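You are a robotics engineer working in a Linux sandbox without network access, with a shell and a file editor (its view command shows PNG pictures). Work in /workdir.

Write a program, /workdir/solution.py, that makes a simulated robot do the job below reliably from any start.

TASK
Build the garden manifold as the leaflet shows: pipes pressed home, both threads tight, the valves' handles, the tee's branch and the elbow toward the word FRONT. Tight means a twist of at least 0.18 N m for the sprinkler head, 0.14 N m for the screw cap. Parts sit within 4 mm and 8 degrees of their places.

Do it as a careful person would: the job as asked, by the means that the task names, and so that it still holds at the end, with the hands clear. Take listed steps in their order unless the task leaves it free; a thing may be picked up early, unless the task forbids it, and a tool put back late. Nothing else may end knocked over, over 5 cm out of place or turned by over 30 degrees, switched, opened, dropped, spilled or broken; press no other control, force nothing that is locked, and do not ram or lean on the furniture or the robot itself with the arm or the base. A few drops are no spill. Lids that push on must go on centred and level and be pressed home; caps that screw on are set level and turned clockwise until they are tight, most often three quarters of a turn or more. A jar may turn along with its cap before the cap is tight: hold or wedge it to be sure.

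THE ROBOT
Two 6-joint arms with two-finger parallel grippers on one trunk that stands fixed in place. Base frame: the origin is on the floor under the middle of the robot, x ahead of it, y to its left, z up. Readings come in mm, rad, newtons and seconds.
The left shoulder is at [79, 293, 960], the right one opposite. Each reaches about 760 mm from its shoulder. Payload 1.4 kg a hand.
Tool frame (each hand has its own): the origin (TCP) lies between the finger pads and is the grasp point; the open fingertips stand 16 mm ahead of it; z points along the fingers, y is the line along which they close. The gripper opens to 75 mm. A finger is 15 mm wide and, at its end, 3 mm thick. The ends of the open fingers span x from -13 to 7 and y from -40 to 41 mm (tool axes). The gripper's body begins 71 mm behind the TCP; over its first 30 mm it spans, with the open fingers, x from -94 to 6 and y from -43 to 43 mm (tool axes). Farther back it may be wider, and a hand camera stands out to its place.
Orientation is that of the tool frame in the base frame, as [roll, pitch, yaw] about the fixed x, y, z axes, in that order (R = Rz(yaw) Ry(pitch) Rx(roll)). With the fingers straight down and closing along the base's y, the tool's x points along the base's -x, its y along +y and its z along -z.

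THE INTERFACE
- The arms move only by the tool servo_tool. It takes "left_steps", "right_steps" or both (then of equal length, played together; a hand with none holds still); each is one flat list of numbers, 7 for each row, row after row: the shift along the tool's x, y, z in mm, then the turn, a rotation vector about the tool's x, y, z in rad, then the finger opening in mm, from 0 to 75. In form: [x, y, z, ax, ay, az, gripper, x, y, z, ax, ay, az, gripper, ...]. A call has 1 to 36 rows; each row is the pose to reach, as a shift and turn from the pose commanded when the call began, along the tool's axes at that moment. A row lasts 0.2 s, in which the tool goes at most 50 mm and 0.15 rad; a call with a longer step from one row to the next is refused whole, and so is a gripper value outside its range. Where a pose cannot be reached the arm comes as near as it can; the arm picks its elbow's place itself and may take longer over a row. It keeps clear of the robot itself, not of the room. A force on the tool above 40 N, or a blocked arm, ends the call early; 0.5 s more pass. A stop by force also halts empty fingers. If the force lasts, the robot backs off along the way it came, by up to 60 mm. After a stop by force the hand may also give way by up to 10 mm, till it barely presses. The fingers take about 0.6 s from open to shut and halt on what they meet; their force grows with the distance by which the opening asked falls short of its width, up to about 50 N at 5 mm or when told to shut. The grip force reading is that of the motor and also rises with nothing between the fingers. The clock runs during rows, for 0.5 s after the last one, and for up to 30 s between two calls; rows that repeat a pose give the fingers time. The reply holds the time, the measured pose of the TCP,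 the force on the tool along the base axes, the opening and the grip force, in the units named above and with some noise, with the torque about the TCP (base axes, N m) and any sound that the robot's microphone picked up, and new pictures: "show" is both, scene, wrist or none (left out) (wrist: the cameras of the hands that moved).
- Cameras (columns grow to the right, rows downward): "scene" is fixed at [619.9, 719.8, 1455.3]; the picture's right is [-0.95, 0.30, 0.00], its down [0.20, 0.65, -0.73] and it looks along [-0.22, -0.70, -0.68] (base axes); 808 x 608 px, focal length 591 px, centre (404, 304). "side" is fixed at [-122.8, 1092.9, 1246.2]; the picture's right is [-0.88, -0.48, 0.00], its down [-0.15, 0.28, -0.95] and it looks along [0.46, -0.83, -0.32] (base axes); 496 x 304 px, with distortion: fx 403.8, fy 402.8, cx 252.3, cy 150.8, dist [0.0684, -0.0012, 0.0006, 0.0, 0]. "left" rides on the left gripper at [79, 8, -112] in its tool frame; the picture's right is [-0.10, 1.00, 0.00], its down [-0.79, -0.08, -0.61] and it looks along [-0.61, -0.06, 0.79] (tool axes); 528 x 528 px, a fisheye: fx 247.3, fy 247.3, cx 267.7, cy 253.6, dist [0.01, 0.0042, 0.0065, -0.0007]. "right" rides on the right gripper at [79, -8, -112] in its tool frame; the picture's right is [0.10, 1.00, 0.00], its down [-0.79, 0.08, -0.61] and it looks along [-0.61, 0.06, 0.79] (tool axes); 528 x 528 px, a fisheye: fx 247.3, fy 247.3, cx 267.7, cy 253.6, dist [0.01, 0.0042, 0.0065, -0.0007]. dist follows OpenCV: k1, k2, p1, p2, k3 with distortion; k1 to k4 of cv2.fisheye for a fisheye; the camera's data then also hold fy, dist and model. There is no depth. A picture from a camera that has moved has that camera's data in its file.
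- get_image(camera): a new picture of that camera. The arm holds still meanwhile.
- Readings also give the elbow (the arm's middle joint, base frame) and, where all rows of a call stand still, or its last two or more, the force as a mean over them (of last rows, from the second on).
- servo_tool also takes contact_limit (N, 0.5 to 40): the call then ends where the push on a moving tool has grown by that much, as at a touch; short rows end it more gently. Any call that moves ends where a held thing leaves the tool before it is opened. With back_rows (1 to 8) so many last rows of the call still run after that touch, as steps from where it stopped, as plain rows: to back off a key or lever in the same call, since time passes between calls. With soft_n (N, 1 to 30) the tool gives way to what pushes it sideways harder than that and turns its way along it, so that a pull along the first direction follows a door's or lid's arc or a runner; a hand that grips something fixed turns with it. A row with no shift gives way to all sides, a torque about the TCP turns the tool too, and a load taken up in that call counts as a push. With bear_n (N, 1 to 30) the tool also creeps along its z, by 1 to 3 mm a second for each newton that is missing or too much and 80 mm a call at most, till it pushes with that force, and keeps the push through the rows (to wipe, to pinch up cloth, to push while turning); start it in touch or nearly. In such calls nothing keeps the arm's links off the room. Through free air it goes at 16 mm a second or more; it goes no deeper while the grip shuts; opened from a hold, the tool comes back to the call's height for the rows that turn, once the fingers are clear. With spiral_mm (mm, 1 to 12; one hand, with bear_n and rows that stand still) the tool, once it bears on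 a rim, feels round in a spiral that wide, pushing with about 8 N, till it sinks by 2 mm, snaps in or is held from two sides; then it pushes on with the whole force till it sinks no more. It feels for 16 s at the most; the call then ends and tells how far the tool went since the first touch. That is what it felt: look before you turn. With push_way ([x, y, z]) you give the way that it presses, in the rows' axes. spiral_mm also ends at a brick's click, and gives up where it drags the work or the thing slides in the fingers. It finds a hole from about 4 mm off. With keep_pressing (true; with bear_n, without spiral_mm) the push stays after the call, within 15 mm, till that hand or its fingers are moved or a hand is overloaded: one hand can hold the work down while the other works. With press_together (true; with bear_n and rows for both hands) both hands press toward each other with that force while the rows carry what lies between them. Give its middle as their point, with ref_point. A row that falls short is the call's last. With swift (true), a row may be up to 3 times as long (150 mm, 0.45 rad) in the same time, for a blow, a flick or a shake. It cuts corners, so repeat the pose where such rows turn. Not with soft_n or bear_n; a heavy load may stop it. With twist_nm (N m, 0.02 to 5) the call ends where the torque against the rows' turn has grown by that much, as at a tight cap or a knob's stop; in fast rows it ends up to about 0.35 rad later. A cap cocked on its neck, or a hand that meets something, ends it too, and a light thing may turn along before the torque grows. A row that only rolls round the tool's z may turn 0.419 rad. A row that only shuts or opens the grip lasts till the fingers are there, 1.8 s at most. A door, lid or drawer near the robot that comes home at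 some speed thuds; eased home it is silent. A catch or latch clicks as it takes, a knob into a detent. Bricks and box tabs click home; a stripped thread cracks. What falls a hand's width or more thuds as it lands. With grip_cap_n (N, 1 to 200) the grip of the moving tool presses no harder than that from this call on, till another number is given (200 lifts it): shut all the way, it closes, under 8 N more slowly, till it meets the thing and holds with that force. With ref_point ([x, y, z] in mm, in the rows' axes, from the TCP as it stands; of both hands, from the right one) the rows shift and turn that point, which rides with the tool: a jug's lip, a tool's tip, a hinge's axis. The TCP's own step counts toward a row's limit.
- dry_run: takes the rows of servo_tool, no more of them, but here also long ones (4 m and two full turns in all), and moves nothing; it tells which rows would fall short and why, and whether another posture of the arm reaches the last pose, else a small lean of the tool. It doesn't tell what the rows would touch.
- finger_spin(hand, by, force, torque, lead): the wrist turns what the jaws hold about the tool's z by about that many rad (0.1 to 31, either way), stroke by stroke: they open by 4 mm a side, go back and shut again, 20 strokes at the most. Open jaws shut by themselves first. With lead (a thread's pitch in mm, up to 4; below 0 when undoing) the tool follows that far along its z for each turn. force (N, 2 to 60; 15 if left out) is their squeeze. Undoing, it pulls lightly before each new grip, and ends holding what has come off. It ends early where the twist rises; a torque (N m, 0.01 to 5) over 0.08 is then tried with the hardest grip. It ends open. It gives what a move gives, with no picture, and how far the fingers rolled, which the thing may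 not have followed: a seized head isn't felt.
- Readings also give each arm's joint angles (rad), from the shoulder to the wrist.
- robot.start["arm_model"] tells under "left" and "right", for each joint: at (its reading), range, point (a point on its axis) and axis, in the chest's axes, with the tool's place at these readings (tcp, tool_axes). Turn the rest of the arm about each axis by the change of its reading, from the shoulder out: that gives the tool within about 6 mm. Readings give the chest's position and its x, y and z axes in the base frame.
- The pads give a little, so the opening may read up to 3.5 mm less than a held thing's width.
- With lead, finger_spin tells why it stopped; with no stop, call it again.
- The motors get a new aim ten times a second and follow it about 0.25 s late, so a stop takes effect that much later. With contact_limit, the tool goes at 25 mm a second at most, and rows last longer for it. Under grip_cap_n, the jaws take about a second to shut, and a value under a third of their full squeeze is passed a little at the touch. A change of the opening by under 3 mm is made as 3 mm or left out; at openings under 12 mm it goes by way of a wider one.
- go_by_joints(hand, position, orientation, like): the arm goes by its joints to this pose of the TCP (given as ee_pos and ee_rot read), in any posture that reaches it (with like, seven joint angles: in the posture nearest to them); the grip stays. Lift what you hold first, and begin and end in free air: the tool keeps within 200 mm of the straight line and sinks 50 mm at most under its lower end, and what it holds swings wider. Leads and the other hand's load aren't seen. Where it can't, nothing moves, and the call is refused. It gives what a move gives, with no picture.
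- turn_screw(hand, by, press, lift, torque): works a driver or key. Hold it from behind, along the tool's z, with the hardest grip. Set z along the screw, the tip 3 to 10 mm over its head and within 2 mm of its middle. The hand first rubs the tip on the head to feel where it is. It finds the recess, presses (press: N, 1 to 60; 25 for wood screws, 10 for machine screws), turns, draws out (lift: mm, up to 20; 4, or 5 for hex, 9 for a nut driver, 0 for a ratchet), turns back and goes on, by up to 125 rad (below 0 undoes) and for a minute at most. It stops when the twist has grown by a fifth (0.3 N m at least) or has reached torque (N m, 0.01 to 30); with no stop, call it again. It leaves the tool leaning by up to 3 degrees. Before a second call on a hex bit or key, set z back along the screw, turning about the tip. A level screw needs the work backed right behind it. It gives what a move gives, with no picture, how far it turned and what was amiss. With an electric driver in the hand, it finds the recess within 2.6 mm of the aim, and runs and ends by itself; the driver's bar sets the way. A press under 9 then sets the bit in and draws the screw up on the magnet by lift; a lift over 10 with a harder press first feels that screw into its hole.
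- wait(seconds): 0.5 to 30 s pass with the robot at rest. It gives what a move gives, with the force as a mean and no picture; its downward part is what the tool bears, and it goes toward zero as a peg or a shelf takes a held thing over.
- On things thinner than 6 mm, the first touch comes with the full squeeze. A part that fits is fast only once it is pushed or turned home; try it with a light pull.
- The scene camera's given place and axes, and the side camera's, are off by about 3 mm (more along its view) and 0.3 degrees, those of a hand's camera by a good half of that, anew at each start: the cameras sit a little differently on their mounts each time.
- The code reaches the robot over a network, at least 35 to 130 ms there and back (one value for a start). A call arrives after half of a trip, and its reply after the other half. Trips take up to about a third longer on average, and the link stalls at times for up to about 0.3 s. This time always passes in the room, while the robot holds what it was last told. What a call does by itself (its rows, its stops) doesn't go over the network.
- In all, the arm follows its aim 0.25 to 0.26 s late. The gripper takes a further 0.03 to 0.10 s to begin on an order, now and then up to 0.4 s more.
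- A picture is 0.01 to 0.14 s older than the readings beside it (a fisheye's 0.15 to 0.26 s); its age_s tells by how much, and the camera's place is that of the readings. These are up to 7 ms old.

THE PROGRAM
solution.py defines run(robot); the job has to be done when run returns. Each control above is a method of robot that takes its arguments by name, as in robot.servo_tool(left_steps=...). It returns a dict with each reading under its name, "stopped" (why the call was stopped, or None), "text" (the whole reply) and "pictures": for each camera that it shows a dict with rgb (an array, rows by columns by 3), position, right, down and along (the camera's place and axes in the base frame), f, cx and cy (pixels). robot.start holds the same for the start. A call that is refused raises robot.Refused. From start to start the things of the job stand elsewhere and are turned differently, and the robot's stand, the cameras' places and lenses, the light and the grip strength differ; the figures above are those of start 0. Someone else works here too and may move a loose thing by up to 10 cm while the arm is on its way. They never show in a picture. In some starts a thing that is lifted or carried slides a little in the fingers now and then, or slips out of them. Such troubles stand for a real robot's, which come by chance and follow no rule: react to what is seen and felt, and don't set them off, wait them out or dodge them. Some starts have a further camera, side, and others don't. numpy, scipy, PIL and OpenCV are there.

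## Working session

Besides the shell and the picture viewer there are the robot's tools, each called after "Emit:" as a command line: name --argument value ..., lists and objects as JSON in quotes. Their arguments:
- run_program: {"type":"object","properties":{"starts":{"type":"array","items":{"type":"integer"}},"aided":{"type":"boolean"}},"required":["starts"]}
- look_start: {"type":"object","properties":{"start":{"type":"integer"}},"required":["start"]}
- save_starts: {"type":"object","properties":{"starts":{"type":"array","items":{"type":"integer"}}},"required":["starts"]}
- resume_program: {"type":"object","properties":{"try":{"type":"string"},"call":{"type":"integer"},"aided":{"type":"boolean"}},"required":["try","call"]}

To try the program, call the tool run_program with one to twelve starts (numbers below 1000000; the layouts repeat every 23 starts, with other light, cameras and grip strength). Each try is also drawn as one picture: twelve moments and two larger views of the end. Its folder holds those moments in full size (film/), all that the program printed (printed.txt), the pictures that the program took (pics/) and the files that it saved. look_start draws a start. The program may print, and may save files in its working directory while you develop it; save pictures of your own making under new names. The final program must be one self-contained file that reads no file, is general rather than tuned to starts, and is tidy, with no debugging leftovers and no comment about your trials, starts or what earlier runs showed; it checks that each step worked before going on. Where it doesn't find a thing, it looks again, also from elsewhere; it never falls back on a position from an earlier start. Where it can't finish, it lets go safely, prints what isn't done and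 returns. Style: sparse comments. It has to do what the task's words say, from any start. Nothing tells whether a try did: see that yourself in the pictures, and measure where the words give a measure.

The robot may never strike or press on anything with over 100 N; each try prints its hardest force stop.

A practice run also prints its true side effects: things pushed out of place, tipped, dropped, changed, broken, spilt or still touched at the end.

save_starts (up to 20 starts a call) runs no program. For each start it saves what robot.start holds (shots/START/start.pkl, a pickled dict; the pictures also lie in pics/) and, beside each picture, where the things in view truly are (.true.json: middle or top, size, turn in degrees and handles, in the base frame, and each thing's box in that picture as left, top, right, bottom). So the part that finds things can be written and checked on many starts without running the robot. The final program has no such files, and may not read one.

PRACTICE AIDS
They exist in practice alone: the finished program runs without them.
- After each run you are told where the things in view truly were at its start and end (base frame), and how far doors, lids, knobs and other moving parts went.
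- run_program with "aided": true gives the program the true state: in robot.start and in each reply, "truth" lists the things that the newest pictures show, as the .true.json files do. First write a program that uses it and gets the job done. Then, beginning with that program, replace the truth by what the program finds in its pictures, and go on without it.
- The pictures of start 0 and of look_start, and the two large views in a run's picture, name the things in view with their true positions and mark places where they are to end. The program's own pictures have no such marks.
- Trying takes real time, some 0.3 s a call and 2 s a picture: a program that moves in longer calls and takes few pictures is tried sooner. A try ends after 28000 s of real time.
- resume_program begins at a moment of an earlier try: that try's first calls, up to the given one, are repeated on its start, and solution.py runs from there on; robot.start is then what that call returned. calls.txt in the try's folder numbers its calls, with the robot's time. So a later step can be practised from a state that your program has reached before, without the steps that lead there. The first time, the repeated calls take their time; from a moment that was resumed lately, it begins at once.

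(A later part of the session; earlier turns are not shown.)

```bash
cd /workdir && cat src/j_grips.py src/n_routes.py trace.py harness.py
```

```text
# ---------------------------------------------------------------- ways to hold and to rest each part

ROUND, PLAY = 24, 16.0
EVERY_SPIN = tuple(range(0, 360, 15))


def zone(height, width, cost=0.0, spins=(0,), depths=(0, 7), frame=np.eye(4), aside=0.0):
    return frame @ pose([0, 0, height]), width, cost, spins, [(aside, 0, depth) for depth in depths]


def pipe_zones(*heights):
    return [zone(height, 2 * PIPE, 0.004 * height, depths=(0, 7.5)) for height in heights]


VALVE_ZONES = [zone(69, 2 * FITTING, 0.1, EVERY_SPIN, (3,)), zone(42, 37, 0.2, (90, 270), (5,))]
# each part's number of turns that look alike, and where the pads may take it
HOLDS = {
    'long pipe': (ROUND, pipe_zones(50, 68, 85, 100)),
    'short pipe': (ROUND, pipe_zones(44, 54, 66)),
    'stub pipe': (ROUND, pipe_zones(42, 50)),
    'blue valve': (1, VALVE_ZONES),
    'red valve': (1, VALVE_ZONES),
    'tee': (1, [zone(42, 2 * FITTING, 0, (90, 270), (0,)), zone(66, 2 * FITTING, 0.15, EVERY_SPIN, (3,))]),
    'elbow': (1, [zone(24, 2 * FITTING, 0, (90, 270)), zone(13, 2 * FITTING, 0.3, (0, 180), (4, 7))]),
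    'adaptor': (6, [zone(28, 31, 0, (90,)), zone(11, 2 * FITTING, 0.5, (0, 15, 30, 45), (7,)),
                    zone(41, 19.4, 0.8, (0, 15, 30, 45), (10,))]),
    'hose tail': (ROUND, [zone(16, 2 * FITTING)]),
    'sprinkler head': (ROUND, [zone(10, 31.8, depths=(6, 9)), zone(14, 31.8, 0.3, depths=(6, 9))]),
    'screw cap': (ROUND, [zone(10, 31.2, depths=(6, 9))]),
    'stop end': (ROUND, [zone(15, 2 * FITTING, depths=(2, 7))]),
    'washer': (ROUND, [zone(1.5, 31, depths=(10,)), zone(1.5, 31, 0.1, depths=(10.5,), aside=3),
                       zone(1.5, 31, 2.0, depths=(13.2,), aside=3)]),
}


REVERSIBLE = ('long pipe', 'short pipe', 'stub pipe', 'washer')
# how a part may come to lie (lean, and turn about its axis): steady ways, in which it may be set down, and others
STANDING, LYING, UPSIDE_DOWN = (0, 0), (90, 0), (180, 0)
VALVE_RESTS = [STANDING, (93, 15), (93, 165)], [UPSIDE_DOWN, (90, -90)]
RESTS = {
    'long pipe': ([STANDING, LYING], []),
    'short pipe': ([STANDING, LYING], []),
    'stub pipe': ([STANDING, LYING], []),
    'blue valve': VALVE_RESTS,
    'red valve': VALVE_RESTS,
    'tee': ([STANDING, LYING, (90, 180)], [UPSIDE_DOWN]),
    'elbow': ([LYING, (90, 180)], [STANDING, (15, 90)]),
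    'adaptor': ([STANDING, (85, 0)], [(112, 0), UPSIDE_DOWN]),
    'hose tail': ([STANDING, LYING], [(104, 0), UPSIDE_DOWN]),
    'sprinkler head': ([STANDING, (101, 0)], [(25, 0), (163, 0)]),
    'screw cap': ([STANDING, LYING], [(28, 0), (152, 0), UPSIDE_DOWN]),
    'stop end': ([STANDING, LYING], [(25, 0), UPSIDE_DOWN]),
    'washer': ([STANDING], []),
}


def resting(name, ways):
    """The part's poses on a level top at height 0, with its middle over the origin."""
    shape, poses = SHAPES[name], []
    for lean, spin in ways:
        T = turn(1, lean * DEG) @ turn(2, spin * DEG)
        poses.append(shifted(T, -np.r_[apply(T, shape.centre)[:2], apply(T, shape.points)[:, 2].min()]))
    return np.array(poses)


class Kind:
    """All grips that suit a part, as tool poses in its frame."""

    def __init__(self, name):
        self.shape, (order, zones) = SHAPES[name], HOLDS[name]
        self.round, self.alike = order == ROUND, turn(2, np.arange(order) * 2 * np.pi / order)
        if name in REVERSIBLE:
            self.alike = np.vstack([self.alike, self.alike @ pose(2 * self.shape.centre[2] * UP) @ turn(1, np.pi)])
        self.skin = balls(self.shape.skin(7))
        itself, tilts = [Body(name, self.shape, np.eye(4))], np.arange(-135, 136, 7.5) * DEG
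        grips, widths, costs = [], [], []
        for frame, width, cost, spins, touches in zones:
            for spin, touch in product(spins, touches):
                G = frame @ leaning(spin * DEG, tilts) @ inverse(pose(touch))
                shut = clearance(carried(G, hand_balls(width + 3)), itself, -np.inf)
                wide = clearance(carried(G @ pose([0, 0, -12]), hand_balls(width + PLAY)), itself, -np.inf)
                palm = clearance(carried(G, np.array(PALM + CAMERA)), itself, -np.inf)
                good = (shut > 1) & (wide > 2) & (palm > 5)
                grips += list(G[good])
                widths += [width] * good.sum()
                costs += [cost + 0.02 * touch[2]] * good.sum()
        self.grips, self.widths, self.costs = np.array(grips), np.array(widths), np.array(costs)

    def squared(self, T):
        """T with a round part turned about its axis so that its y axis lies level."""
        across = np.cross(UP, T[:3, 2])
        if not self.round or norm(across) < 0.15:
            return T
        return pose(T[:3, 3], np.column_stack([np.cross(unit(across), T[:3, 2]), unit(across), T[:3, 2]]))


kind_of = lru_cache(None)(Kind)


# ---------------------------------------------------------------- routes of a part from hand to hand

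BACK, LIFT, HOVER, HOP = 32.0, 30.0, 20.0, 1.5
SPINS = turn(2, np.radians(EVERY_SPIN))
NOTCH = 7.5 * DEG
NOTCHES = turn(2, np.arange(48) * NOTCH)
TIPS = np.vstack([balls([FINGER[0][0], FINGER[0][1], FINGER[1][2]]), PALM, CAMERA])
ROOTS = finger_balls(0)[:, 2] < -25


class Grips:
    """The grips to choose from; the last may be one that a hand has already."""

    def __init__(self, part):
        kind, self.part = kind_of(part.name), part
        self.tools, self.widths, self.costs = kind.grips, kind.widths, kind.costs
        self.slack = np.full(len(self.costs), 1.5 * (part.name == 'washer'))
        if isinstance(part.holder, Arm):
            self.tools = np.vstack([self.tools, [inverse(part.T) @ part.holder.T]])
            self.widths, self.costs = np.r_[self.widths, part.holder.gap + 1], np.r_[self.costs, np.inf]
            self.slack = np.r_[self.slack, self.slack[0] + 1]


class Station:
    """A place for a part, with the cost of holding it there by each arm, in each pose, with each grip."""

    def __init__(self, cell, grips, poses, lift=LIFT, work=0.0, extra=0.0, tilts=(0, 81)):
        self.cell, self.grips, self.poses, self.lift, self.work, self.extra = cell, grips, poses, lift, work, extra
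        self.tools = poses[:, None] @ grips.tools
        self.cost = np.full((2,) + self.tools.shape[:2], np.inf)
        self.play = np.zeros(self.cost.shape)
        up = self.tools[..., 2, :]
        lowest = (up[..., :3] @ TIPS[:, :3].T - TIPS[:, 3]).min(-1) + up[..., 3]
        tilt = np.arccos(np.clip(-up[..., 2], -1, 1))
        fair = (lowest > TABLE_Z - 2) & (np.abs(up[..., 1]) < 0.75) & (tilt < tilts[1] * DEG)
        tools, costs, tilt = self.tools[fair], np.broadcast_to(grips.costs, fair.shape)[fair], tilt[fair] - tilts[0] * DEG
        edge_on = 2.5 * np.maximum(tilt - 0.45, 0) ** 2 * (grips.part.name == 'washer')
        for cost, arm in zip(self.cost, cell.arms):
            q, margins = arm.joints(np.array([tools, tools @ pose([0, 0, -BACK]), shifted(tools, lift * UP)]))
            margin, reach = margins.min(0) + 0.04 * np.isinf(costs), norm(tools[:, :2, 3] - shoulder(arm.hand)[:2])
            cost[fair] = np.where(margin > 0.06, 0.04 / np.maximum(margin, 0.06) + 0.1 * q[0, :, 4] ** 2 + 0.04 * q[0, :, 5] ** 2
                                  + (0.3 + 0.5 * work) * tilt ** 2 + 0.5 * tools[:, 2, 1] ** 2
                                  + (0.2 + 0.8 * work) * (reach / 600) ** 4 + edge_on, np.inf)
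            for T in (T for failed, T in cell.failed if failed is arm):
                cost[fair] += np.exp(-(norm(tools[:, :3, 3] - T[:3, 3]) / 25) ** 2 - ((tools - T)[:, :3, :3] ** 2).sum((1, 2)) / 0.2)
        self.best = self.cost.min(1)

    def charge(self, cost):
        self.cost += cost
        self.best = self.cost.min(1)

    def check(self, side, k, grip):
        """Adds the cost of tight room to one choice; returns whether that had been done before."""
        if self.play[side, k, grip]:
            return True
        arm, tool, width = self.cell.arms[side], self.tools[k, grip], self.grips.widths[grip]
        obstacles = self.cell.obstacles(self.grips.part)
        backed = tool @ pose(np.outer([0, -0.2, -0.5, -1], BACK * UP))
        raised = shifted(tool, np.outer([0.5, 1], self.lift * UP))
        q = arm.joints(np.vstack([backed, raised]))[0]
        body = room(arm, q, np.array(PALM + WRIST + CAMERA), obstacles).min() - 3
        shut, wide = (clearance(carried(shifted(tool, -UP), finger_balls(width + play)), obstacles) for play in (0, PLAY))
        lifted = clearance(carried(raised, finger_balls(width)), obstacles).min() + 2
        options = [(np.inf, PLAY)]
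        for play, cost in ((PLAY, 0.0), (PLAY / 2, 0.4)):
            fingers = carried(backed, finger_balls(width + play))
            tips, roots = (clearance(fingers[:, chosen], obstacles).min() for chosen in (~ROOTS, ROOTS))
            tips, roots = min(tips, lifted) + 1.5 * self.grips.slack[grip], min(roots, body) + 1.5 * self.grips.slack[grip]
            if min(tips, roots) > 0.5 and shut > min(wide - 0.5, 0.5):
                options.append((cost + 0.8 * np.exp(-tips / 3) + 1.2 * np.exp(-roots / 5), play))
        cost, self.play[side, k, grip] = min(options)
        self.cost[side, k, grip] += cost
        self.best[side, grip] = self.cost[side, :, grip].min()
        return False

    def checked(self):
        for choice in zip(*np.nonzero(np.isfinite(self.cost))):
            self.check(*choice)
        return self.cost + self.grips.costs

    def choose(self, side, grip):
        return side, self.cost[side, :, grip].argmin(), grip


def cheapest(stations):
    """The least cost of holding a part in one and the same way at all these stations, and that way."""
    while True:
        costs = sum(station.cost for station in stations) + stations[0].grips.costs
        choice = np.unravel_index(costs.argmin(), costs.shape)
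        if np.isinf(costs[choice]) or all([station.check(*choice) for station in stations]):
            return costs[choice], choice


def widest_sweep(costs):
    """The worth of the best clockwise run through neighbouring poses, and its arm, first pose, grip and steps."""
    gain = np.where(np.isinf(costs), -np.inf, np.exp(-0.4 * costs))
    sums = np.cumsum([np.roll(gain, steps, 1) for steps in range(21)], 0)[2:]
    steps, side, k, grip = np.unravel_index(sums.argmax(), sums.shape)
    return sums.max(), (side, k, grip, steps + 2)


def steadied_sweep(turns, holds):
    """The same where one arm has to hold the part below meanwhile, and that arm's choice."""
    free, holding, options = turns.checked(), holds.checked(), [(-np.inf, None, None)]
    hand = hand_balls(turns.grips.widths.max() + PLAY)
    for side, k, grip in zip(*np.nonzero(np.isfinite(holding))):
        holder, arm, fair = holds.cell.arms[side], holds.cell.arms[1 - side], np.isfinite(free[1 - side])
        if fair.any():
            bulk = holder.bulk(holder.joints(holds.tools[k, grip])[0], holds.grips.widths[grip])
            gaps, costs = room(arm, arm.joints(turns.tools[fair])[0], hand, bulk), np.full(free.shape, np.inf)
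            costs[1 - side][fair] = free[1 - side][fair] + np.where(gaps > 3, np.exp(-np.abs(gaps) / 6), np.inf)
            worth, sweep = widest_sweep(costs)
            options.append((worth * np.exp(-0.3 * holding[side, k, grip]), sweep, (side, k, grip)))
    return max(options, key=lambda option: option[0])


def start_station(cell, grips):
    kind = kind_of(grips.part.name)
    return Station(cell, grips, kind.squared(grips.part.T) @ kind.alike)


def resting_stations(cell, grips):
    """Stations on the free spots of the table."""
    name, stations = grips.part.name, []
    kind, ways, obstacles = kind_of(name), RESTS[name][0], cell.obstacles(grips.part)
    for spot, (way, T) in product(cell.spots, zip(ways, resting(name, ways))):
        steady = way == STANDING or HOLDS[name][0] == 1
        yaws = np.arange(0, 360 / (HOLDS[name][0] if way == STANDING else 1 + (name in REVERSIBLE)), 30)
        poses = shifted(turn(2, yaws * DEG) @ T, spot)
        gaps = clearance(carried(poses, kind.skin), obstacles, -np.inf)
        for U in poses[(gaps > 20) & (apply(poses, kind.skin[:, :3])[..., 0].min(1) > cell.table[0, 0] + 22)]:
            stations.append(Station(cell, grips, U @ kind.alike, extra=HOP + 0.8 * (not steady)))
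    return stations


def plan(cell, part, goal):
    """The cheapest route to the goal: its cost, and for each station on it the arm, the pose and the grip."""
    grips, holder = Grips(part), part.holder
    end = Station(cell, grips, shifted(goal.seat(), goal.drop * UP) @ SPINS, goal.depth - goal.drop + HOVER, 1.0)
    if HOLDS[part.name][0] == 1:
        end.charge(np.array([0.7 * (spin > 0) + 0.5 * abs(wrap(spin * DEG)) for spin in EVERY_SPIN])[:, None])
    start = None if holder else start_station(cell, grips)
    rests = None
    for _ in range(4000):
        togo, via = end.best, np.full(end.best.shape, -1)
        if rests:
            there = np.array([rest.best for rest in rests])
            for _ in range(3):
                onward = (there + grips.costs + togo).min((1, 2)) + [rest.extra for rest in rests]
                through = there + onward[:, None, None]
                via, togo = np.where(through.min(0) < togo, through.argmin(0), via), np.minimum(through.min(0), togo)
        route, station = [], start
        choice = (cell.arms.index(holder), len(grips.costs) - 1) if holder else None
        cost = togo[choice] if holder else (start.best + grips.costs + togo).min()
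        if rests is None and cost > HOP + 1.2:
            rests = resting_stations(cell, grips)
            continue
        while station is not end and np.isfinite(cost):
            if station:
                choice = np.unravel_index((station.best + grips.costs + togo).argmin(), togo.shape)
                route.append((station, station.choose(*choice)))
            station = end if via[choice] < 0 else rests[via[choice]]
            route.append((station, station.choose(*choice)))
        if all([station.check(*choice) for station, choice in route]):
            return cost, route
    return np.inf, []
import sys
NAMES={'manifold header':'header','threaded adaptor':'adaptor','rubber washer':'washer','blue-handled stop valve':'blue valve','red-handled stop valve':'red valve','banded tee':'tee','spout elbow':'elbow'}
TR={'goal':None,'job':None,'tape':None,'part':None,'depth':0}
def _f(v,n=1): return '('+' '.join('%.*f'%(n,x) for x in v)+')'
def _truth(name,near=None):
    T=[t for t in TR['tape'].last.get('truth') or [] if NAMES.get(t['name'],t['name'])==name]
    if not T: return ''
    t=min(T,key=lambda t:norm(np.array(t['centre'])-near))
    return ' T%s t%s y%s'%(_f(np.array(t['centre'])-near),t['tilt'],t['yaw'])
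def _wrap(cls,name,show=None):
    f=getattr(cls,name)
    def g(self,*a,**k):
        print('%s>%s #%d t=%.0f'%(' '*TR['depth'],name,TR['tape'].n,TR['tape'].last['clock']),show(self,*a,**k) if show else ''); TR['depth']+=1
        try: return f(self,*a,**k)
        except Trouble as e:
            if not hasattr(e,'told'): print('!!TROUBLE',name,TR['tape'].n,e); e.told=1
            raise
        finally: TR['depth']-=1
    setattr(cls,name,g)
def _set(key,v): TR[key]=v; return ''
def _how(c,part,st,side,k,g):
    T=st.poses[k]@st.grips.tools[g]; TR['part']=part
    return '%s %s at%s axis%s tilt%d reach%d grip%s cost%.1f play%d'%(part.name,'LR'[side],_f(st.poses[k][:3,3],0),_f(st.poses[k][:3,2]),np.degrees(np.arccos(-T[2,2])),norm(T[:2,3]-shoulder(c.arms[side].hand)[:2]),_f(st.grips.tools[g][:3,3],0),st.cost[side,k,g],st.play[side,k,g])
_wrap(Job,'install',lambda s,g:_set('goal',g)+_set('job',s)+'== '+g.name)
_wrap(Job,'grab',_how); _wrap(Job,'set_down',_how)
for _n in ('find_boards','find_header','enter','press_home','screw_tight','seat_washer','regain','recover','seek','leave','regrip','withdraw','inspect','put_away'):
    if hasattr(Job,_n): _wrap(Job,_n)
def _sw(c,goal,st,worth,sweep):
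    TR['part']=goal.part
    return 'worth %.1f steps %d '%(worth,sweep[3])+_how(c,goal.part,st,*sweep[:3]) if sweep else ''
_wrap(Job,'tighten',_sw)
_wrap(Job,'reach_for',lambda s,arm,part,grip,o:(_set('part',part)+'hold %s tilt%d'%(arm.hand,np.degrees(np.arccos(-(part.T@grip)[2,2]))) if part.name=='adaptor' and part.holder else ''))
_ff=Job.find_fitted
def _ff2(self,goal,views):
    r=_ff(self,goal,views); p=goal.part; t,l=evidence(p,views,[b for b in self.world.bodies if b is not p]); print('   fitted',p.name,r,'sure %d'%(100*t/(l+40)),'miss',_f(goal.miss(p)),'askew %.1f'%np.degrees(goal.askew(p)),_truth(p.name,p.centre),'|',_truth('header',self.header.centre)); return r
Job.find_fitted=_ff2
_search=Job.search
def _s(self,parts,area):
    t=time.process_time(); print('>search',TR['tape'].n,[p.name for p in parts],np.array(area).round().tolist()); r=_search(self,parts,area)
    print('  searched %.0fs'%(time.process_time()-t),TR['tape'].n,'missing',[p.name for p in r],'; '.join('%s%s%s'%(p.name[:5],_f(p.centre,0),'' if p.T[2,2]>.99 else _f(p.T[:3,2])) for p in parts if p not in r)); return r
Job.search=_s
_find=find
def find(*a):
    r=_find(*a); print('   find',' '.join('%s%s%d'%(b.name[:5],_f(b.centre[:2],0),100*b.sureness) for b in r)); return r
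_sure=Job.sureness
def _su(self,b,*v):
    r=_sure(self,b,*v); print('      sure %s %d (%d)'%(b.name,100*r,len(v))); return r
_sb=Job.stand_by
def _sb2(self,arm,part,*b):
    t=time.process_time(); _sb(self,arm,part,*b); o=self.other(arm)
    print('   standby %.1fs'%(time.process_time()-t),'dist %.0f angle %.0f'%(norm(o.camera()[:3,3]-part.centre),np.degrees(angle_between(o.camera()[:3,3]-part.centre,arm.camera()[:3,3]-part.centre))) if self.watcher else 'NONE')
Job.stand_by=_sb2
_go=Arm.go
def _go2(self,*p,**k): TR['aim']=p[-1]; return _go(self,*p,**k)
Arm.go=_go2
Job.sureness=_su
_send=Arm.send
def _sd(self,commands,passed=(),opening=None,look=False,**o):
    r=_send(self,commands,passed,opening,look,**o); tape=TR['tape']; fr=sys._getframe(1); names=[]
    while fr and len(names)<2:
        if fr.f_code.co_name not in ('follow','go','move','hold','g','_sd','look','send'): names.append(fr.f_code.co_name+(str(fr.f_locals['force']) if fr.f_code.co_name=='pulse' else ''))
        fr=fr.f_back
    s='    %d%s %s g%.1f F%s Tz%.2f'%(tape.n,self.hand[0],'<'.join(names),self.gap,_f(self.force,0),self.torque[2]); p,g=TR['part'],TR['goal']
    if p is not None and g and p in self.world.bodies:
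        m=g.miss(p)
        if norm(m)<60: s+=' miss'+_f(m)+' lean%.1f'%np.degrees(angle_between(p.T[:3,2],UP))+(' askew%.1f'%np.degrees(g.askew(p)) if HOLDS[p.name][0]==1 else '')
        if isinstance(p.holder,Arm) and look: s+=' hand'+_f(apply(inverse(p.holder.T),p.centre))
        if look: s+=' s%d'%(100*self.support.get(p,(0,0))[0])+_truth(p.name,p.centre)
        if look and norm(m)<60: s+=' |%d'%(100*self.support.get(g.parent,(0,0))[0])+_truth('header',g.header.centre)
    if TR.get('aim') is not None and names[0] in ('let_go','tighten'): s+=' land'+_f((self.T-TR['aim'])[:3,3],0)
    TR['aim']=None
    if tape.last.get('heard'): s+=' HEARD %s'%tape.last['heard']
    if self.stopped: s+=' STOP '+str(self.stopped)[:110]
    print(s); return r
Arm.send=_sd
_obs=World.observe
def _ob(self,arm,view,*a,**k):
    r=_obs(self,arm,view,*a,**k); t=TR['tape']; t.log[t.n][3:]=[dict(hand=arm.hand,view=view.T,tool=arm.T,gap=arm.gap,white=arm.palette.white,bodies=[(b.name,b.T,b.holder is arm) for b in self.bodies])]; return r
World.observe=_ob
def _snap(name):
    f=getattr(Job,name)
    def g(self,*a,**k): snapshot(self,'s%d.pkl'%TR['tape'].n); return f(self,*a,**k)
    setattr(Job,name,g)
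for _n in ('advance','press_home','screw_tight','seat_washer'): _snap(_n)
if RESUME:
    def _init(self,robot):
        self.__dict__=restore('%s/s%d.pkl'%RESUME,robot).__dict__; TR['part']=next((p for p in self.parts if isinstance(p.holder,Arm)),None)
    Job.__init__=_init; Job.survey=lambda self:None
_build=Job.build
def _b(self):
    goals=self.goals; self.goals=goals[:globals().get('UPTO',99)]
    try: _build(self)
    finally: self.goals=goals; snapshot(self,'end.pkl')
Job.build=_b
_run=run
def run(robot):
    robot=TR['tape']=Tape(robot,*RESUME[1:]); out=sys.stdout; sys.stdout=open('out.txt','w',buffering=1); t=time.process_time()
    try: _run(robot)
    except TapeEnd: pass
    except Exception: traceback.print_exc(file=sys.stdout); print('CRASH',file=out)
    print('END calls',robot.n,'clock',robot.last['clock'],'cpu %.0f'%(time.process_time()-t)); sys.stdout=out; robot.save()
import pickle,hashlib,glob,os,time,traceback,sys
np.set_printoptions(precision=2,suppress=True,linewidth=170)
def _strip(r):
    r=dict(r)
    if r.get('pictures'): r['pictures']={c:{**p,'rgb':hashlib.md5(np.ascontiguousarray(p['rgb']).tobytes()).hexdigest()} for c,p in r['pictures'].items()}
    return r
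def load_tape(folder):
    log=pickle.load(open(folder+'/tape.pkl','rb'))
    if not os.path.exists(folder+'/hash.pkl'): pickle.dump({hashlib.md5(np.ascontiguousarray(cv2.imread(f)[:,:,::-1]).tobytes()).hexdigest():os.path.abspath(f) for f in glob.glob(folder+'/pics/*.png')},open(folder+'/hash.pkl','wb'))
    return log,pickle.load(open(folder+'/hash.pkl','rb'))
def fill(r,files): return _fill(r,files)
def _fill(r,files):
    r=dict(r)
    if r.get('pictures'): r['pictures']={c:{**p,'rgb':np.ascontiguousarray(cv2.imread(files[p['rgb']])[:,:,::-1])} for c,p in r['pictures'].items()}
    return r
class TapeEnd(BaseException): pass
class Tape:
    def __init__(self,robot,n=0):
        self.robot=robot; self.n=n; self.Refused=robot.Refused; self.start=self.last=robot.start; self.log={n:['start',{},_strip(robot.start)]}
    def __getattr__(self,name):
        if name.startswith('_'): raise AttributeError(name)
        def call(**args):
            self.n+=1
            try: r=getattr(self.robot,name)(**args)
            except self.Refused as x: self.log[self.n]=[name,args,str(x)]; raise
            self.log[self.n]=[name,args,_strip(r)]; self.last=r; return r
        return call
    def save(self): pickle.dump(self.log,open('tape.pkl','wb'))
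class _P(pickle.Pickler):
    def persistent_id(s,o):
        if isinstance(o,type) and globals().get(o.__name__) is o: return ('c',o.__name__)
        if isinstance(o,Shape):
            for n,v in SHAPES.items():
                if v is o: return ('s',n)
        if isinstance(o,Tape): return ('r',0)
        if isinstance(o,View): return ('v',0)
        if isinstance(o,Palette): return ('p',tuple(o.white))
def snapshot(job,f): _P(open(f,'wb')).dump(job)
def restore(f,robot=None):
    class U(pickle.Unpickler):
        def persistent_load(s,k): return {'c':lambda:globals()[k[1]],'s':lambda:SHAPES[k[1]],'r':lambda:robot,'v':lambda:None,'p':lambda:Palette(np.array(k[1]))}[k[0]]()
    return U(open(f,'rb')).load()
def said(r): return ' | '.join(l for l in r['text'].split('\n') if 'joints allow' not in l and not l.startswith(('left_','right_','clock','chest','truth','[','{',' ')))[:400]
_restore=restore
def restore(f,robot=None):
    j=_restore(f,robot)
    for k in ('trying','failed'): j.__dict__.setdefault(k,[])
    for a in j.arms: a.__dict__.setdefault('leant',None)
    return j
```

```bash
cd /workdir && ls runs | tail -30; cat t8.py t24.py t13.py
```

```text
017_start60
018_start50
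018_start53
018_start60
019_start55
019_start60
020_start55
020_start60
021_start55
021_start60
022_start55
022_start60
022_start63
022_start68
023_start63
024_start63
025_start63
026_start63
027_start46
027_start51
027_start54
027_start60
028_start69
028_start72
028_start74
028_start77
028_start80
028_start83
028_start85
028_start89
from t2 import *
class FakeRobot:
    def __init__(s,st): s.start=st
def make(s):
    st=pickle.load(open(f'shots/{s%23}/start.pkl','rb')); c=Cell(FakeRobot(st)); B=truth_bodies([l['truth'] for l in L[s]]); known=[b for b in B if b.name in SLABS]
    for b in known: c.world.put(c.slabs[b.name],b.T,spread(1,1))
    left,right=c.slabs['pipe board'].T[:3,3],c.slabs['fittings board'].T[:3,3]; c.zones=surroundings(left,right)
    c.table=np.array([[(left[0]+right[0])/2-168,right[1]-185],[(left[0]+right[0])/2+160,left[1]+190]])
    c.spots=[np.array([x,y,TABLE_Z]) for x in c.table[0,0]+np.array([45,85,130]) for y in range(-140,211,70)]
    f=f'v/found{s}.pkl'
    if not os.path.exists(f):
        F=[]
        for side in (0,1):
            p=c.slabs[['pipe board','fittings board'][side]].T[:2,3]; F+=find(FIT if side else PIP,views(s,[side,2+side,4+side,6+side]),known,(p-[190,190],p+[190,220]))
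        pickle.dump([(b.name,b.T,b.sureness) for b in F],open(f,'wb'))
    for n,T,su in pickle.load(open(f,'rb')):
        p=next(p for p in c.parts if p.name==n and p not in c.world.bodies); u=min([u for u in B if u.name==n],key=lambda u:norm(u.T[:3,3]-T[:3,3]))
        if n=='washer' or n in('adaptor','stop end') and (norm(u.centre-apply(T,u.shape.centre))>5 or abs(u.T[2,2]-T[2,2])>.3): T=u.T
        c.world.put(p,T,spread(1,1))
    return c
def describe(c,route):
    o=[]
    for st,(side,k,g) in route:
        T=st.tools[k,g]; P=st.poses[k]; o.append('%s%d'%('LR'[side],np.degrees(np.arccos(-T[2,2])))+('@%d'%norm(T[:2,3]-shoulder(c.arms[side].hand)[:2]) if st.work else '')+('' if P[2,2]>.98 else '_')+('y%d'%(k*15) if st.work and k and HOLDS[st.grips.part.name][0]==1 else ''))
    return ' '.join(o)
if __name__=='__main__':
  for s in map(int,sys.argv[1].split(',')):
    if s not in L: continue
    c=make(s); tops={}; out=[]; t=time.time()
    for n,o in LEAFLET:
        g=Goal(c.header,n,o,tops.get(o)); P=[(plan(c,p,g),p) for p in c.loose() if p.name==n]; (cost,route),p=min(P,key=lambda x:x[0][0])
        out.append('%s %.1f %s'%(n[:4],cost,describe(c,route)) if cost>float(sys.argv[2]) else ''); c.world.put(p,g.seat(),spread(1,1),g.parent); g.part=p
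        if n!='washer': tops[o]=g
    print(s%23,'%.0fs'%(time.time()-t),'; '.join(x for x in out if x),flush=True)
from t13 import *
for s in map(int,sys.argv[1].split(',')):
    if s not in L: continue
    c,G=built(s,9); p=next(p for p in c.loose() if p.name=='washer'); g=Goal(c.header,'washer',0,G[5]); t=time.time()
    cost,route=plan(c,p,g); print(s,s%23,'%.1f'%cost,describe(c,route),'%.0fs'%(time.time()-t),g.seat()[:3,3].round(),flush=True)
from t8 import *
def built(s,upto=11):
    c=make(s); tops={}; G=[]
    for n,o in LEAFLET[:upto]:
        g=Goal(c.header,n,o,tops.get(o)); p=next(p for p in c.loose() if p.name==n)
        c.world.put(p,g.seat() if n!='sprinkler head' else shifted(g.seat(),4*UP),spread(1,1),g.parent); g.part=p; G.append(g)
        if n!='washer': tops[o]=p,; tops[o]=g
    return c,G
if __name__=='__main__':
  for s in map(int,sys.argv[1].split(',')):
    if s not in L: continue
    c,G=built(s); part=G[10].part; below=G[10].parent
    holds=Station(c,Grips(below),below.T@kind_of('adaptor').alike,0,tilts=(90,115))
    turns=Station(c,Grips(part),part.T@SPINS,0,0.5)
    t=time.time()
    for ch in zip(*np.nonzero(np.isfinite(holds.cost))): holds.check(*ch)
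    for ch in zip(*np.nonzero(np.isfinite(turns.cost))): turns.check(*ch)
    print(s%23,below.T[:3,3].round(),'yaw',round(np.degrees(np.arctan2(c.header.T[1,0],c.header.T[0,0]))),np.isfinite(holds.cost).sum((1,2)),np.isfinite(turns.cost).sum((1,2)),'%.1fs'%(time.time()-t))
    res=[]
    for side,k,g in zip(*np.nonzero(np.isfinite(holds.cost))):
        arm,oth=c.arms[side],c.arms[1-side]; T=holds.tools[k,g]; bulk=arm.bulk(arm.joints(T)[0],27)
        cost=turns.cost[1-side].copy(); ok=np.isfinite(cost)
        if not ok.any(): continue
        gaps=room(oth,oth.joints(turns.tools[ok])[0],hand_balls(32+PLAY)[::3] if 0 else hand_balls(32+PLAY),bulk)
        cost[ok]+=np.where(gaps>4,0.8*np.exp(-gaps/5),np.inf); gp=np.zeros(cost.shape); gp[ok]=gaps
        gain=1-0.3*(cost+turns.grips.costs); sums=np.cumsum([np.roll(gain,n,0) for n in range(12)],0)
        n,kk,gg=np.unravel_index(sums.argmax(),sums.shape)
        if np.isfinite(sums.max()):
            U=turns.tools[kk,gg]
            res.append((sums.max()-2*holds.cost[side,k,g],'hold %s tilt%d cam%s head%d(b%d) cost%.1f | sweep %d tilt%d cam%s gap%.0f'%('LR'[side],np.degrees(np.arccos(-T[2,2])),'up' if T[2,0]>0 else 'dn',np.degrees(np.arctan2(T[1,2],T[0,2])),np.degrees(bearing(arm,T[:3,3])),holds.cost[side,k,g],n*15,np.degrees(np.arccos(-U[2,2])),'up' if U[2,0]>0 else 'dn',min(gp[kk-b,gg] for b in range(n+1)))))
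    for r in sorted(res)[::-1][:2]: print('    %.1f %s'%r,flush=True)
    print('    n',len(res),'%.0fs'%(time.time()-t))
```

```bash
cd /workdir && for r in runs/027_* runs/028_*; do echo $r $(ls $r/pics | wc -l) $(tail -1 $r/out.txt) $(stat -c %y $r/s*.pkl | sort | head -1 | cut -c12-19) $(stat -c %y $r/out.txt | cut -c12-19); done; nproc; free -g
```

```text
runs/027_start46 766 END calls 1107 clock 2564.2 cpu 367 05:17:30 06:15:40
runs/027_start51 798 END calls 968 clock 2516.4 cpu 364 05:16:36 06:29:53
runs/027_start54 548 END calls 677 clock 1468.7 cpu 214 05:16:45 05:55:46
runs/027_start60 512 END calls 681 clock 1738.5 cpu 263 05:15:34 05:51:56
runs/028_start69 510 END calls 617 clock 1526.9 cpu 247 07:18:53 07:50:18
runs/028_start72 342 END calls 383 clock 957.8 cpu 240 07:19:13 07:38:18
runs/028_start74 796 END calls 1062 clock 2437.1 cpu 360 07:19:31 08:31:29
runs/028_start77 806 END calls 1041 clock 2238.0 cpu 303 07:20:04 08:37:53
runs/028_start80 824 END calls 921 clock 2532.9 cpu 504 07:20:33 08:12:18
runs/028_start83 408 END calls 473 clock 1153.0 cpu 216 07:19:26 07:41:48
runs/028_start85 200 END calls 244 clock 880.4 cpu 745 07:24:00 07:42:12
runs/028_start89 986 END calls 1193 clock 3018.0 cpu 482 07:18:43 08:44:29
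2
               total        used        free      shared  buff/cache   available
Mem:               3           0           3           0           0           3
Swap:              0           0           0
```

```bash
cd /workdir && export OMP_NUM_THREADS=1 OPENBLAS_NUM_THREADS=1 && ./mk.sh && python -m pyflakes solution.py 2>&1 | head; cat src/bb_parts.py src/i_clear.py; (/usr/bin/time -v python t24.py 46,47,48,49,50,51,52,53,54,55,56 2>&1 | grep -E "^[0-9]|Maximum res") & (python t24.py 57,58,59,60,61,62,63,64,65,66,67,68); wait
```

```text
python3.13: No module named pyflakes
# ---------------------------------------------------------------- the kit (z along a part, front at -y)

PIPE, FITTING, BORE = 10.8, 13.35, 11.3
FRONT = (0, -1, 0)
OUTLETS = (-170.0, -85.0, 0.0, 85.0, 170.0)
SOCKET_TOP, BOARD_TOP = 73.0, 8.5


def pipe(length, material):
    return lathe([(0, length, PIPE, PIPE, material)], bores=(9.1, 9.1))


def valve(handle):
    return (lathe([(0, 12.4, FITTING, FITTING, GREY), (12.4, 25.8, 19.7, 19.7, BLACK), (25.8, 52, 18.5, 18.5, GREY),
                   (52, 58, 18.5, FITTING, GREY), (58, 78, FITTING, FITTING, GREY)], bores=(BORE, BORE))
            + lathe([(15, 23.8, 9, 9, GREY), (23.8, 34.9, 10.3, 10.3, handle)], (0, 0, 42.3), FRONT)
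            + box((-4, 4), (-34.8, -27.7), (15.5, 69.1), handle))


def elbow():
    solids = (lathe([(0, 26, FITTING, FITTING, GREY)], bores=(BORE, 0))
              + lathe([(14, 39.8, FITTING, FITTING, GREY)], (0, 0, 40), FRONT, (0, BORE)))
    for a in np.radians([15, 45, 75]):
        solids += lathe([(-7, 7, 13.15, 13.15, GREY)], (0, 14 * np.cos(a) - 14, 26 + 14 * np.sin(a)),
                        (0, -np.sin(a), np.cos(a)))
    return solids


def header():
    tees = [(x - 38.7, x + 38.7, FITTING, FITTING, GREY) for x in OUTLETS]
    solids = box(*SLABS['header'][0], PLANK) + lathe(
        [(-229.1, -210.2, 13, 13, BRASS), (-210.2, 211, PIPE, PIPE, GREY)] + tees
        + [(211, 226, FITTING, FITTING, WHITE)], (0, 0, 33.3), (1, 0, 0))
    for x in OUTLETS[:4]:
        solids += lathe([(33.3, SOCKET_TOP, FITTING, FITTING, GREY)], (x, 0, 0), bores=(0, BORE))
    return (solids + hexagon((73, 81.3), 16.5, GREY, OUTLETS[4])
            + lathe([(33.3, 73, FITTING, FITTING, GREY), (81.3, 93.1, 9.8, 9.8, GREY)], (OUTLETS[4], 0, 0), UP, (0, 7)))


def board(name, pegs, radius, height):
    return sum([box(*slab, WOOD) for slab in SLABS[name]]
               + [lathe([(BOARD_TOP, BOARD_TOP + height, radius, radius, WOOD)], (x, y, 0)) for x, y in pegs], [])


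SLABS = {'header': [((-230, 230), (-49.7, 49.7), (0, 17.3))],
         'fittings board': [((-110, 110), (-124.9, 124.9), (0, BOARD_TOP)),
                            ((-58.5, -50.5), (-107.7, -68.7), (BOARD_TOP, 16.6))],
         'pipe board': [((-62.5, 62.5), (-125.6, 125.6), (0, BOARD_TOP))]}
FITTING_PEGS = [(x, 86.9) for x in (-54.5, 0.5, 55.5)] + [(x, 3.9) for x in (-82.5, -27.5, 27.5, 82.5)]
PIPE_PEGS = [(-32, 94), (32, 61), (-32, 31), (32, -2), (-32, -32), (32, -65), (-32, -95)]
SHAPES = {name: Shape(solids) for name, solids in {
    'header': header(),
    'fittings board': board('fittings board', FITTING_PEGS, 10, 12),
    'pipe board': board('pipe board', PIPE_PEGS, 8, 16),
    'long pipe': pipe(115, WHITE),
    'short pipe': pipe(80, GREY),
    'stub pipe': pipe(62, BLACK),
    'blue valve': valve(BLUE),
    'red valve': valve(RED),
    'tee': (lathe([(0, 10.1, 13.5, 13.5, BLACK), (10.1, 78, FITTING, FITTING, GREY)], bores=(BORE, BORE))
            + lathe([(0, 39.6, FITTING, FITTING, GREY)], (0, 0, 39.4), FRONT, (0, BORE))),
    'elbow': elbow(),
    'adaptor': (lathe([(0, 23.4, FITTING, FITTING, GREY), (32.7, 46.4, 9.7, 9.7, GREY)], bores=(BORE, 6.7))
                + hexagon((23.4, 32.7), 17.9, GREY)),
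    'hose tail': lathe([(0, 27, FITTING, FITTING, ORANGE), (27, 30.6, FITTING, 7.1, ORANGE),
                        (30.6, 55, 7.1, 7.1, ORANGE)], bores=(BORE, 5)),
    'sprinkler head': lathe([(0, 17.3, 15.9, 15.9, GREEN), (17.3, 22.3, 15.9, 9, GREEN), (22.3, 30.3, 9, 9, GREEN),
                             (30.3, 41.5, 6, 6, ORANGE), (41.5, 42, 11, 11, ORANGE), (42, 45, 11, 1, ORANGE)],
                            bores=(10, 0)),
    'screw cap': lathe([(0, 17.6, 15.6, 15.6, YELLOW), (17.6, 19, 15.6, 13, YELLOW)], bores=(10, 0)),
    'stop end': lathe([(0, 25.6, FITTING, FITTING, WHITE), (25.6, 29.5, FITTING, 1, WHITE)], bores=(BORE, 0)),
    'washer': lathe([(0, 3, 15.5, 15.5, BLACK)], bores=(10.5, 10.5), inside=UNKNOWN),
}.items()}
# a finger, with its inner face at y = 0: the tapering end and the wide root, and the outline that its own camera sees
FINGER = [[(6.4, 0, 14.7), (-5.6, 0, 15.3), (5.2, 2.2, 16.1), (-5, 2.2, 16), (-52, 0, -34), (-52, 16, -36),
           (6, 25, -54), (-52, 25, -54)] + [(x, y, -66) for x in (-52, 6) for y in (0, 25)],
          [(-52, 0, -34), (-52, 16, -36), (-94, 0, -52), (-94, 25, -54), (-52, 25, -54)]
          + [(x, y, -66) for x in (-94, -52) for y in (0, 25)]]
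FINGER_SEEN = [[(6.4, 0, 14.7), (-5.6, 0, 15.3), (-23.4, 0, -6.9), (-44.7, 0, -46.7), (15, 0, -68),
                (5.2, 2.2, 16.1), (3.5, 25.2, -49.9), (15.1, 17, -65.7), (-46.5, 8.7, -50)]]


@lru_cache(None)
def gripper(gap, own=False):
    fingers = [block(np.add(piece, [0, gap / 2, 0]) * [1, side, 1], ROBOT)
               for piece in (FINGER_SEEN if own else FINGER) for side in (-1, 1)]
    body = box((-95, -8), (-50, 50), (-200, -62), ROBOT) if own else box((-95, 6), (-45, 45), (-100, -66), ROBOT)
    return Shape(sum(fingers, body + lathe([(-200, -100, 33, 33, ROBOT)], (-44, 0, 0))))


# ---------------------------------------------------------------- keeping clear of things

FAR = 25.0
FINGER_SKIN = np.vstack([skin[(skin[:, 2] > low) & (skin[:, 2] <= high)] for spacing, low, high in ((6, -15, 20), (9, -62, -15))
                         for skin in [Shape(sum((block(piece, ROBOT) for piece in FINGER), [])).skin(spacing)]])
PALM = [(x, y, -84, 17) for x in (-80, -56, -32, -8) for y in (-36, -12, 12, 36)]
WRIST = [(-44, 0, z, 36) for z in (-115, -145, -175)]
FOREARM_BALLS = [(-60 * s, 0, 245 * s, 45) for s in (0.5, 0.75, 1)]
MOTOR = [(25, 0, -45, 35), (58, 0, -70, 37), (84, 0, -70, 37)]
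CAMERA = [(79, 0, -116, 26), (50, 0, -120, 22), (20, 0, -120, 22)]


def balls(points, radius=0.0):
    return np.c_[points, np.full(len(points), radius)]


def finger_balls(gap):
    finger = FINGER_SKIN + [0, gap / 2, 0]
    return balls(np.vstack([finger, finger * [1, -1, 1]]))


def hand_balls(gap):
    return np.vstack([finger_balls(gap), PALM, WRIST, CAMERA])


def carried(T, local):
    """Balls (x, y, z, radius) given in a frame, at each pose of that frame."""
    points = apply(T, local[:, :3])
    return np.concatenate([points, np.broadcast_to(local[:, 3:], points.shape[:-1] + (1,))], -1)


def forearm_balls(hand, q):
    return np.concatenate([carried(links(hand, q)[k], np.array(local)) for k, local in ((2, FOREARM_BALLS), (3, MOTOR))], -2)


def clearance(sets, bodies, floor=TABLE_Z):
    """For each set of balls, the least distance to the bodies and the table, up to FAR."""
    points, radii = sets[..., :3].reshape(-1, 3), sets[..., 3].ravel()
    gaps = np.minimum(points[:, 2] - radii - floor, FAR)
    low, high = points.min(0, initial=np.inf), points.max(0, initial=-np.inf)
    for body in bodies:
        centre, half = body.centre, np.abs(body.T[:3, :3]) @ body.shape.half + FAR
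        if (centre + half + 45 > low).all() and (centre - half - 45 < high).all():
            near = np.flatnonzero(points[:, 2] - radii < centre[2] + half[2])
            near = near[(np.abs(points[near] - centre) < half + radii[near, None]).all(1)]
            distance = body.shape.distances(apply(inverse(body.T), points[near])).min(1) - radii[near]
            gaps[near] = np.minimum(gaps[near], distance)
    return gaps.reshape(sets.shape[:-1]).min(-1, initial=FAR)


def surroundings(left, right):
    """Room kept for what stands behind and beside the two boards, and for the robot's trunk."""
    x, left, right = (left[0] + right[0]) / 2, left[1], right[1]
    behind = block([(x + dx, y, TABLE_Z + z) for dx, z in ((140, 0), (230, 260), (400, 260), (400, 0))
                    for y in (right + 130, left - 110)], UNKNOWN)
    beside = block([(x + dx, right - dy, TABLE_Z + z) for dy, z in ((192, 0), (230, 75), (400, 75), (400, 0))
                    for dx in (-60, 200)], UNKNOWN)
    zones = [behind, beside, box((x + 100, x + 400), (left + 125, left + 400), (TABLE_Z, TABLE_Z + 350), UNKNOWN),
             box((-100, 125), (-400, 400), (0, 1020), UNKNOWN), box((-100, 80), (-70, 70), (0, 1500), UNKNOWN)]
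    return [Body('surroundings', Shape(zone), np.eye(4)) for zone in zones]
57 11 8.4 R7 R7 L22 L22@519 13s [567. 175. 897.]
58 12 2.4 R37 R37@586 0s [471. 125. 897.]
59 13 1.5 L30 L30@468 0s [530. 272. 897.]
60 14 3.2 R45 R45@624 0s [520. 130. 897.]
62 16 8.4 R7 R7 L22 L22@521 14s [570. 180. 897.]
63 17 1.7 R30 R30@544 0s [400. 128. 897.]
64 18 8.3 R7 R7 L22 L22@491 15s [540. 186. 897.]
65 19 1.6 R30 R30@531 0s [433.  82. 897.]
66 20 3.5 L52 L52@441 0s [491. 180. 897.]
67 21 1.9 R30 R30@562 0s [431. 126. 897.]
68 22 3.4 R45 R45@633 0s [488. 174. 897.]
```

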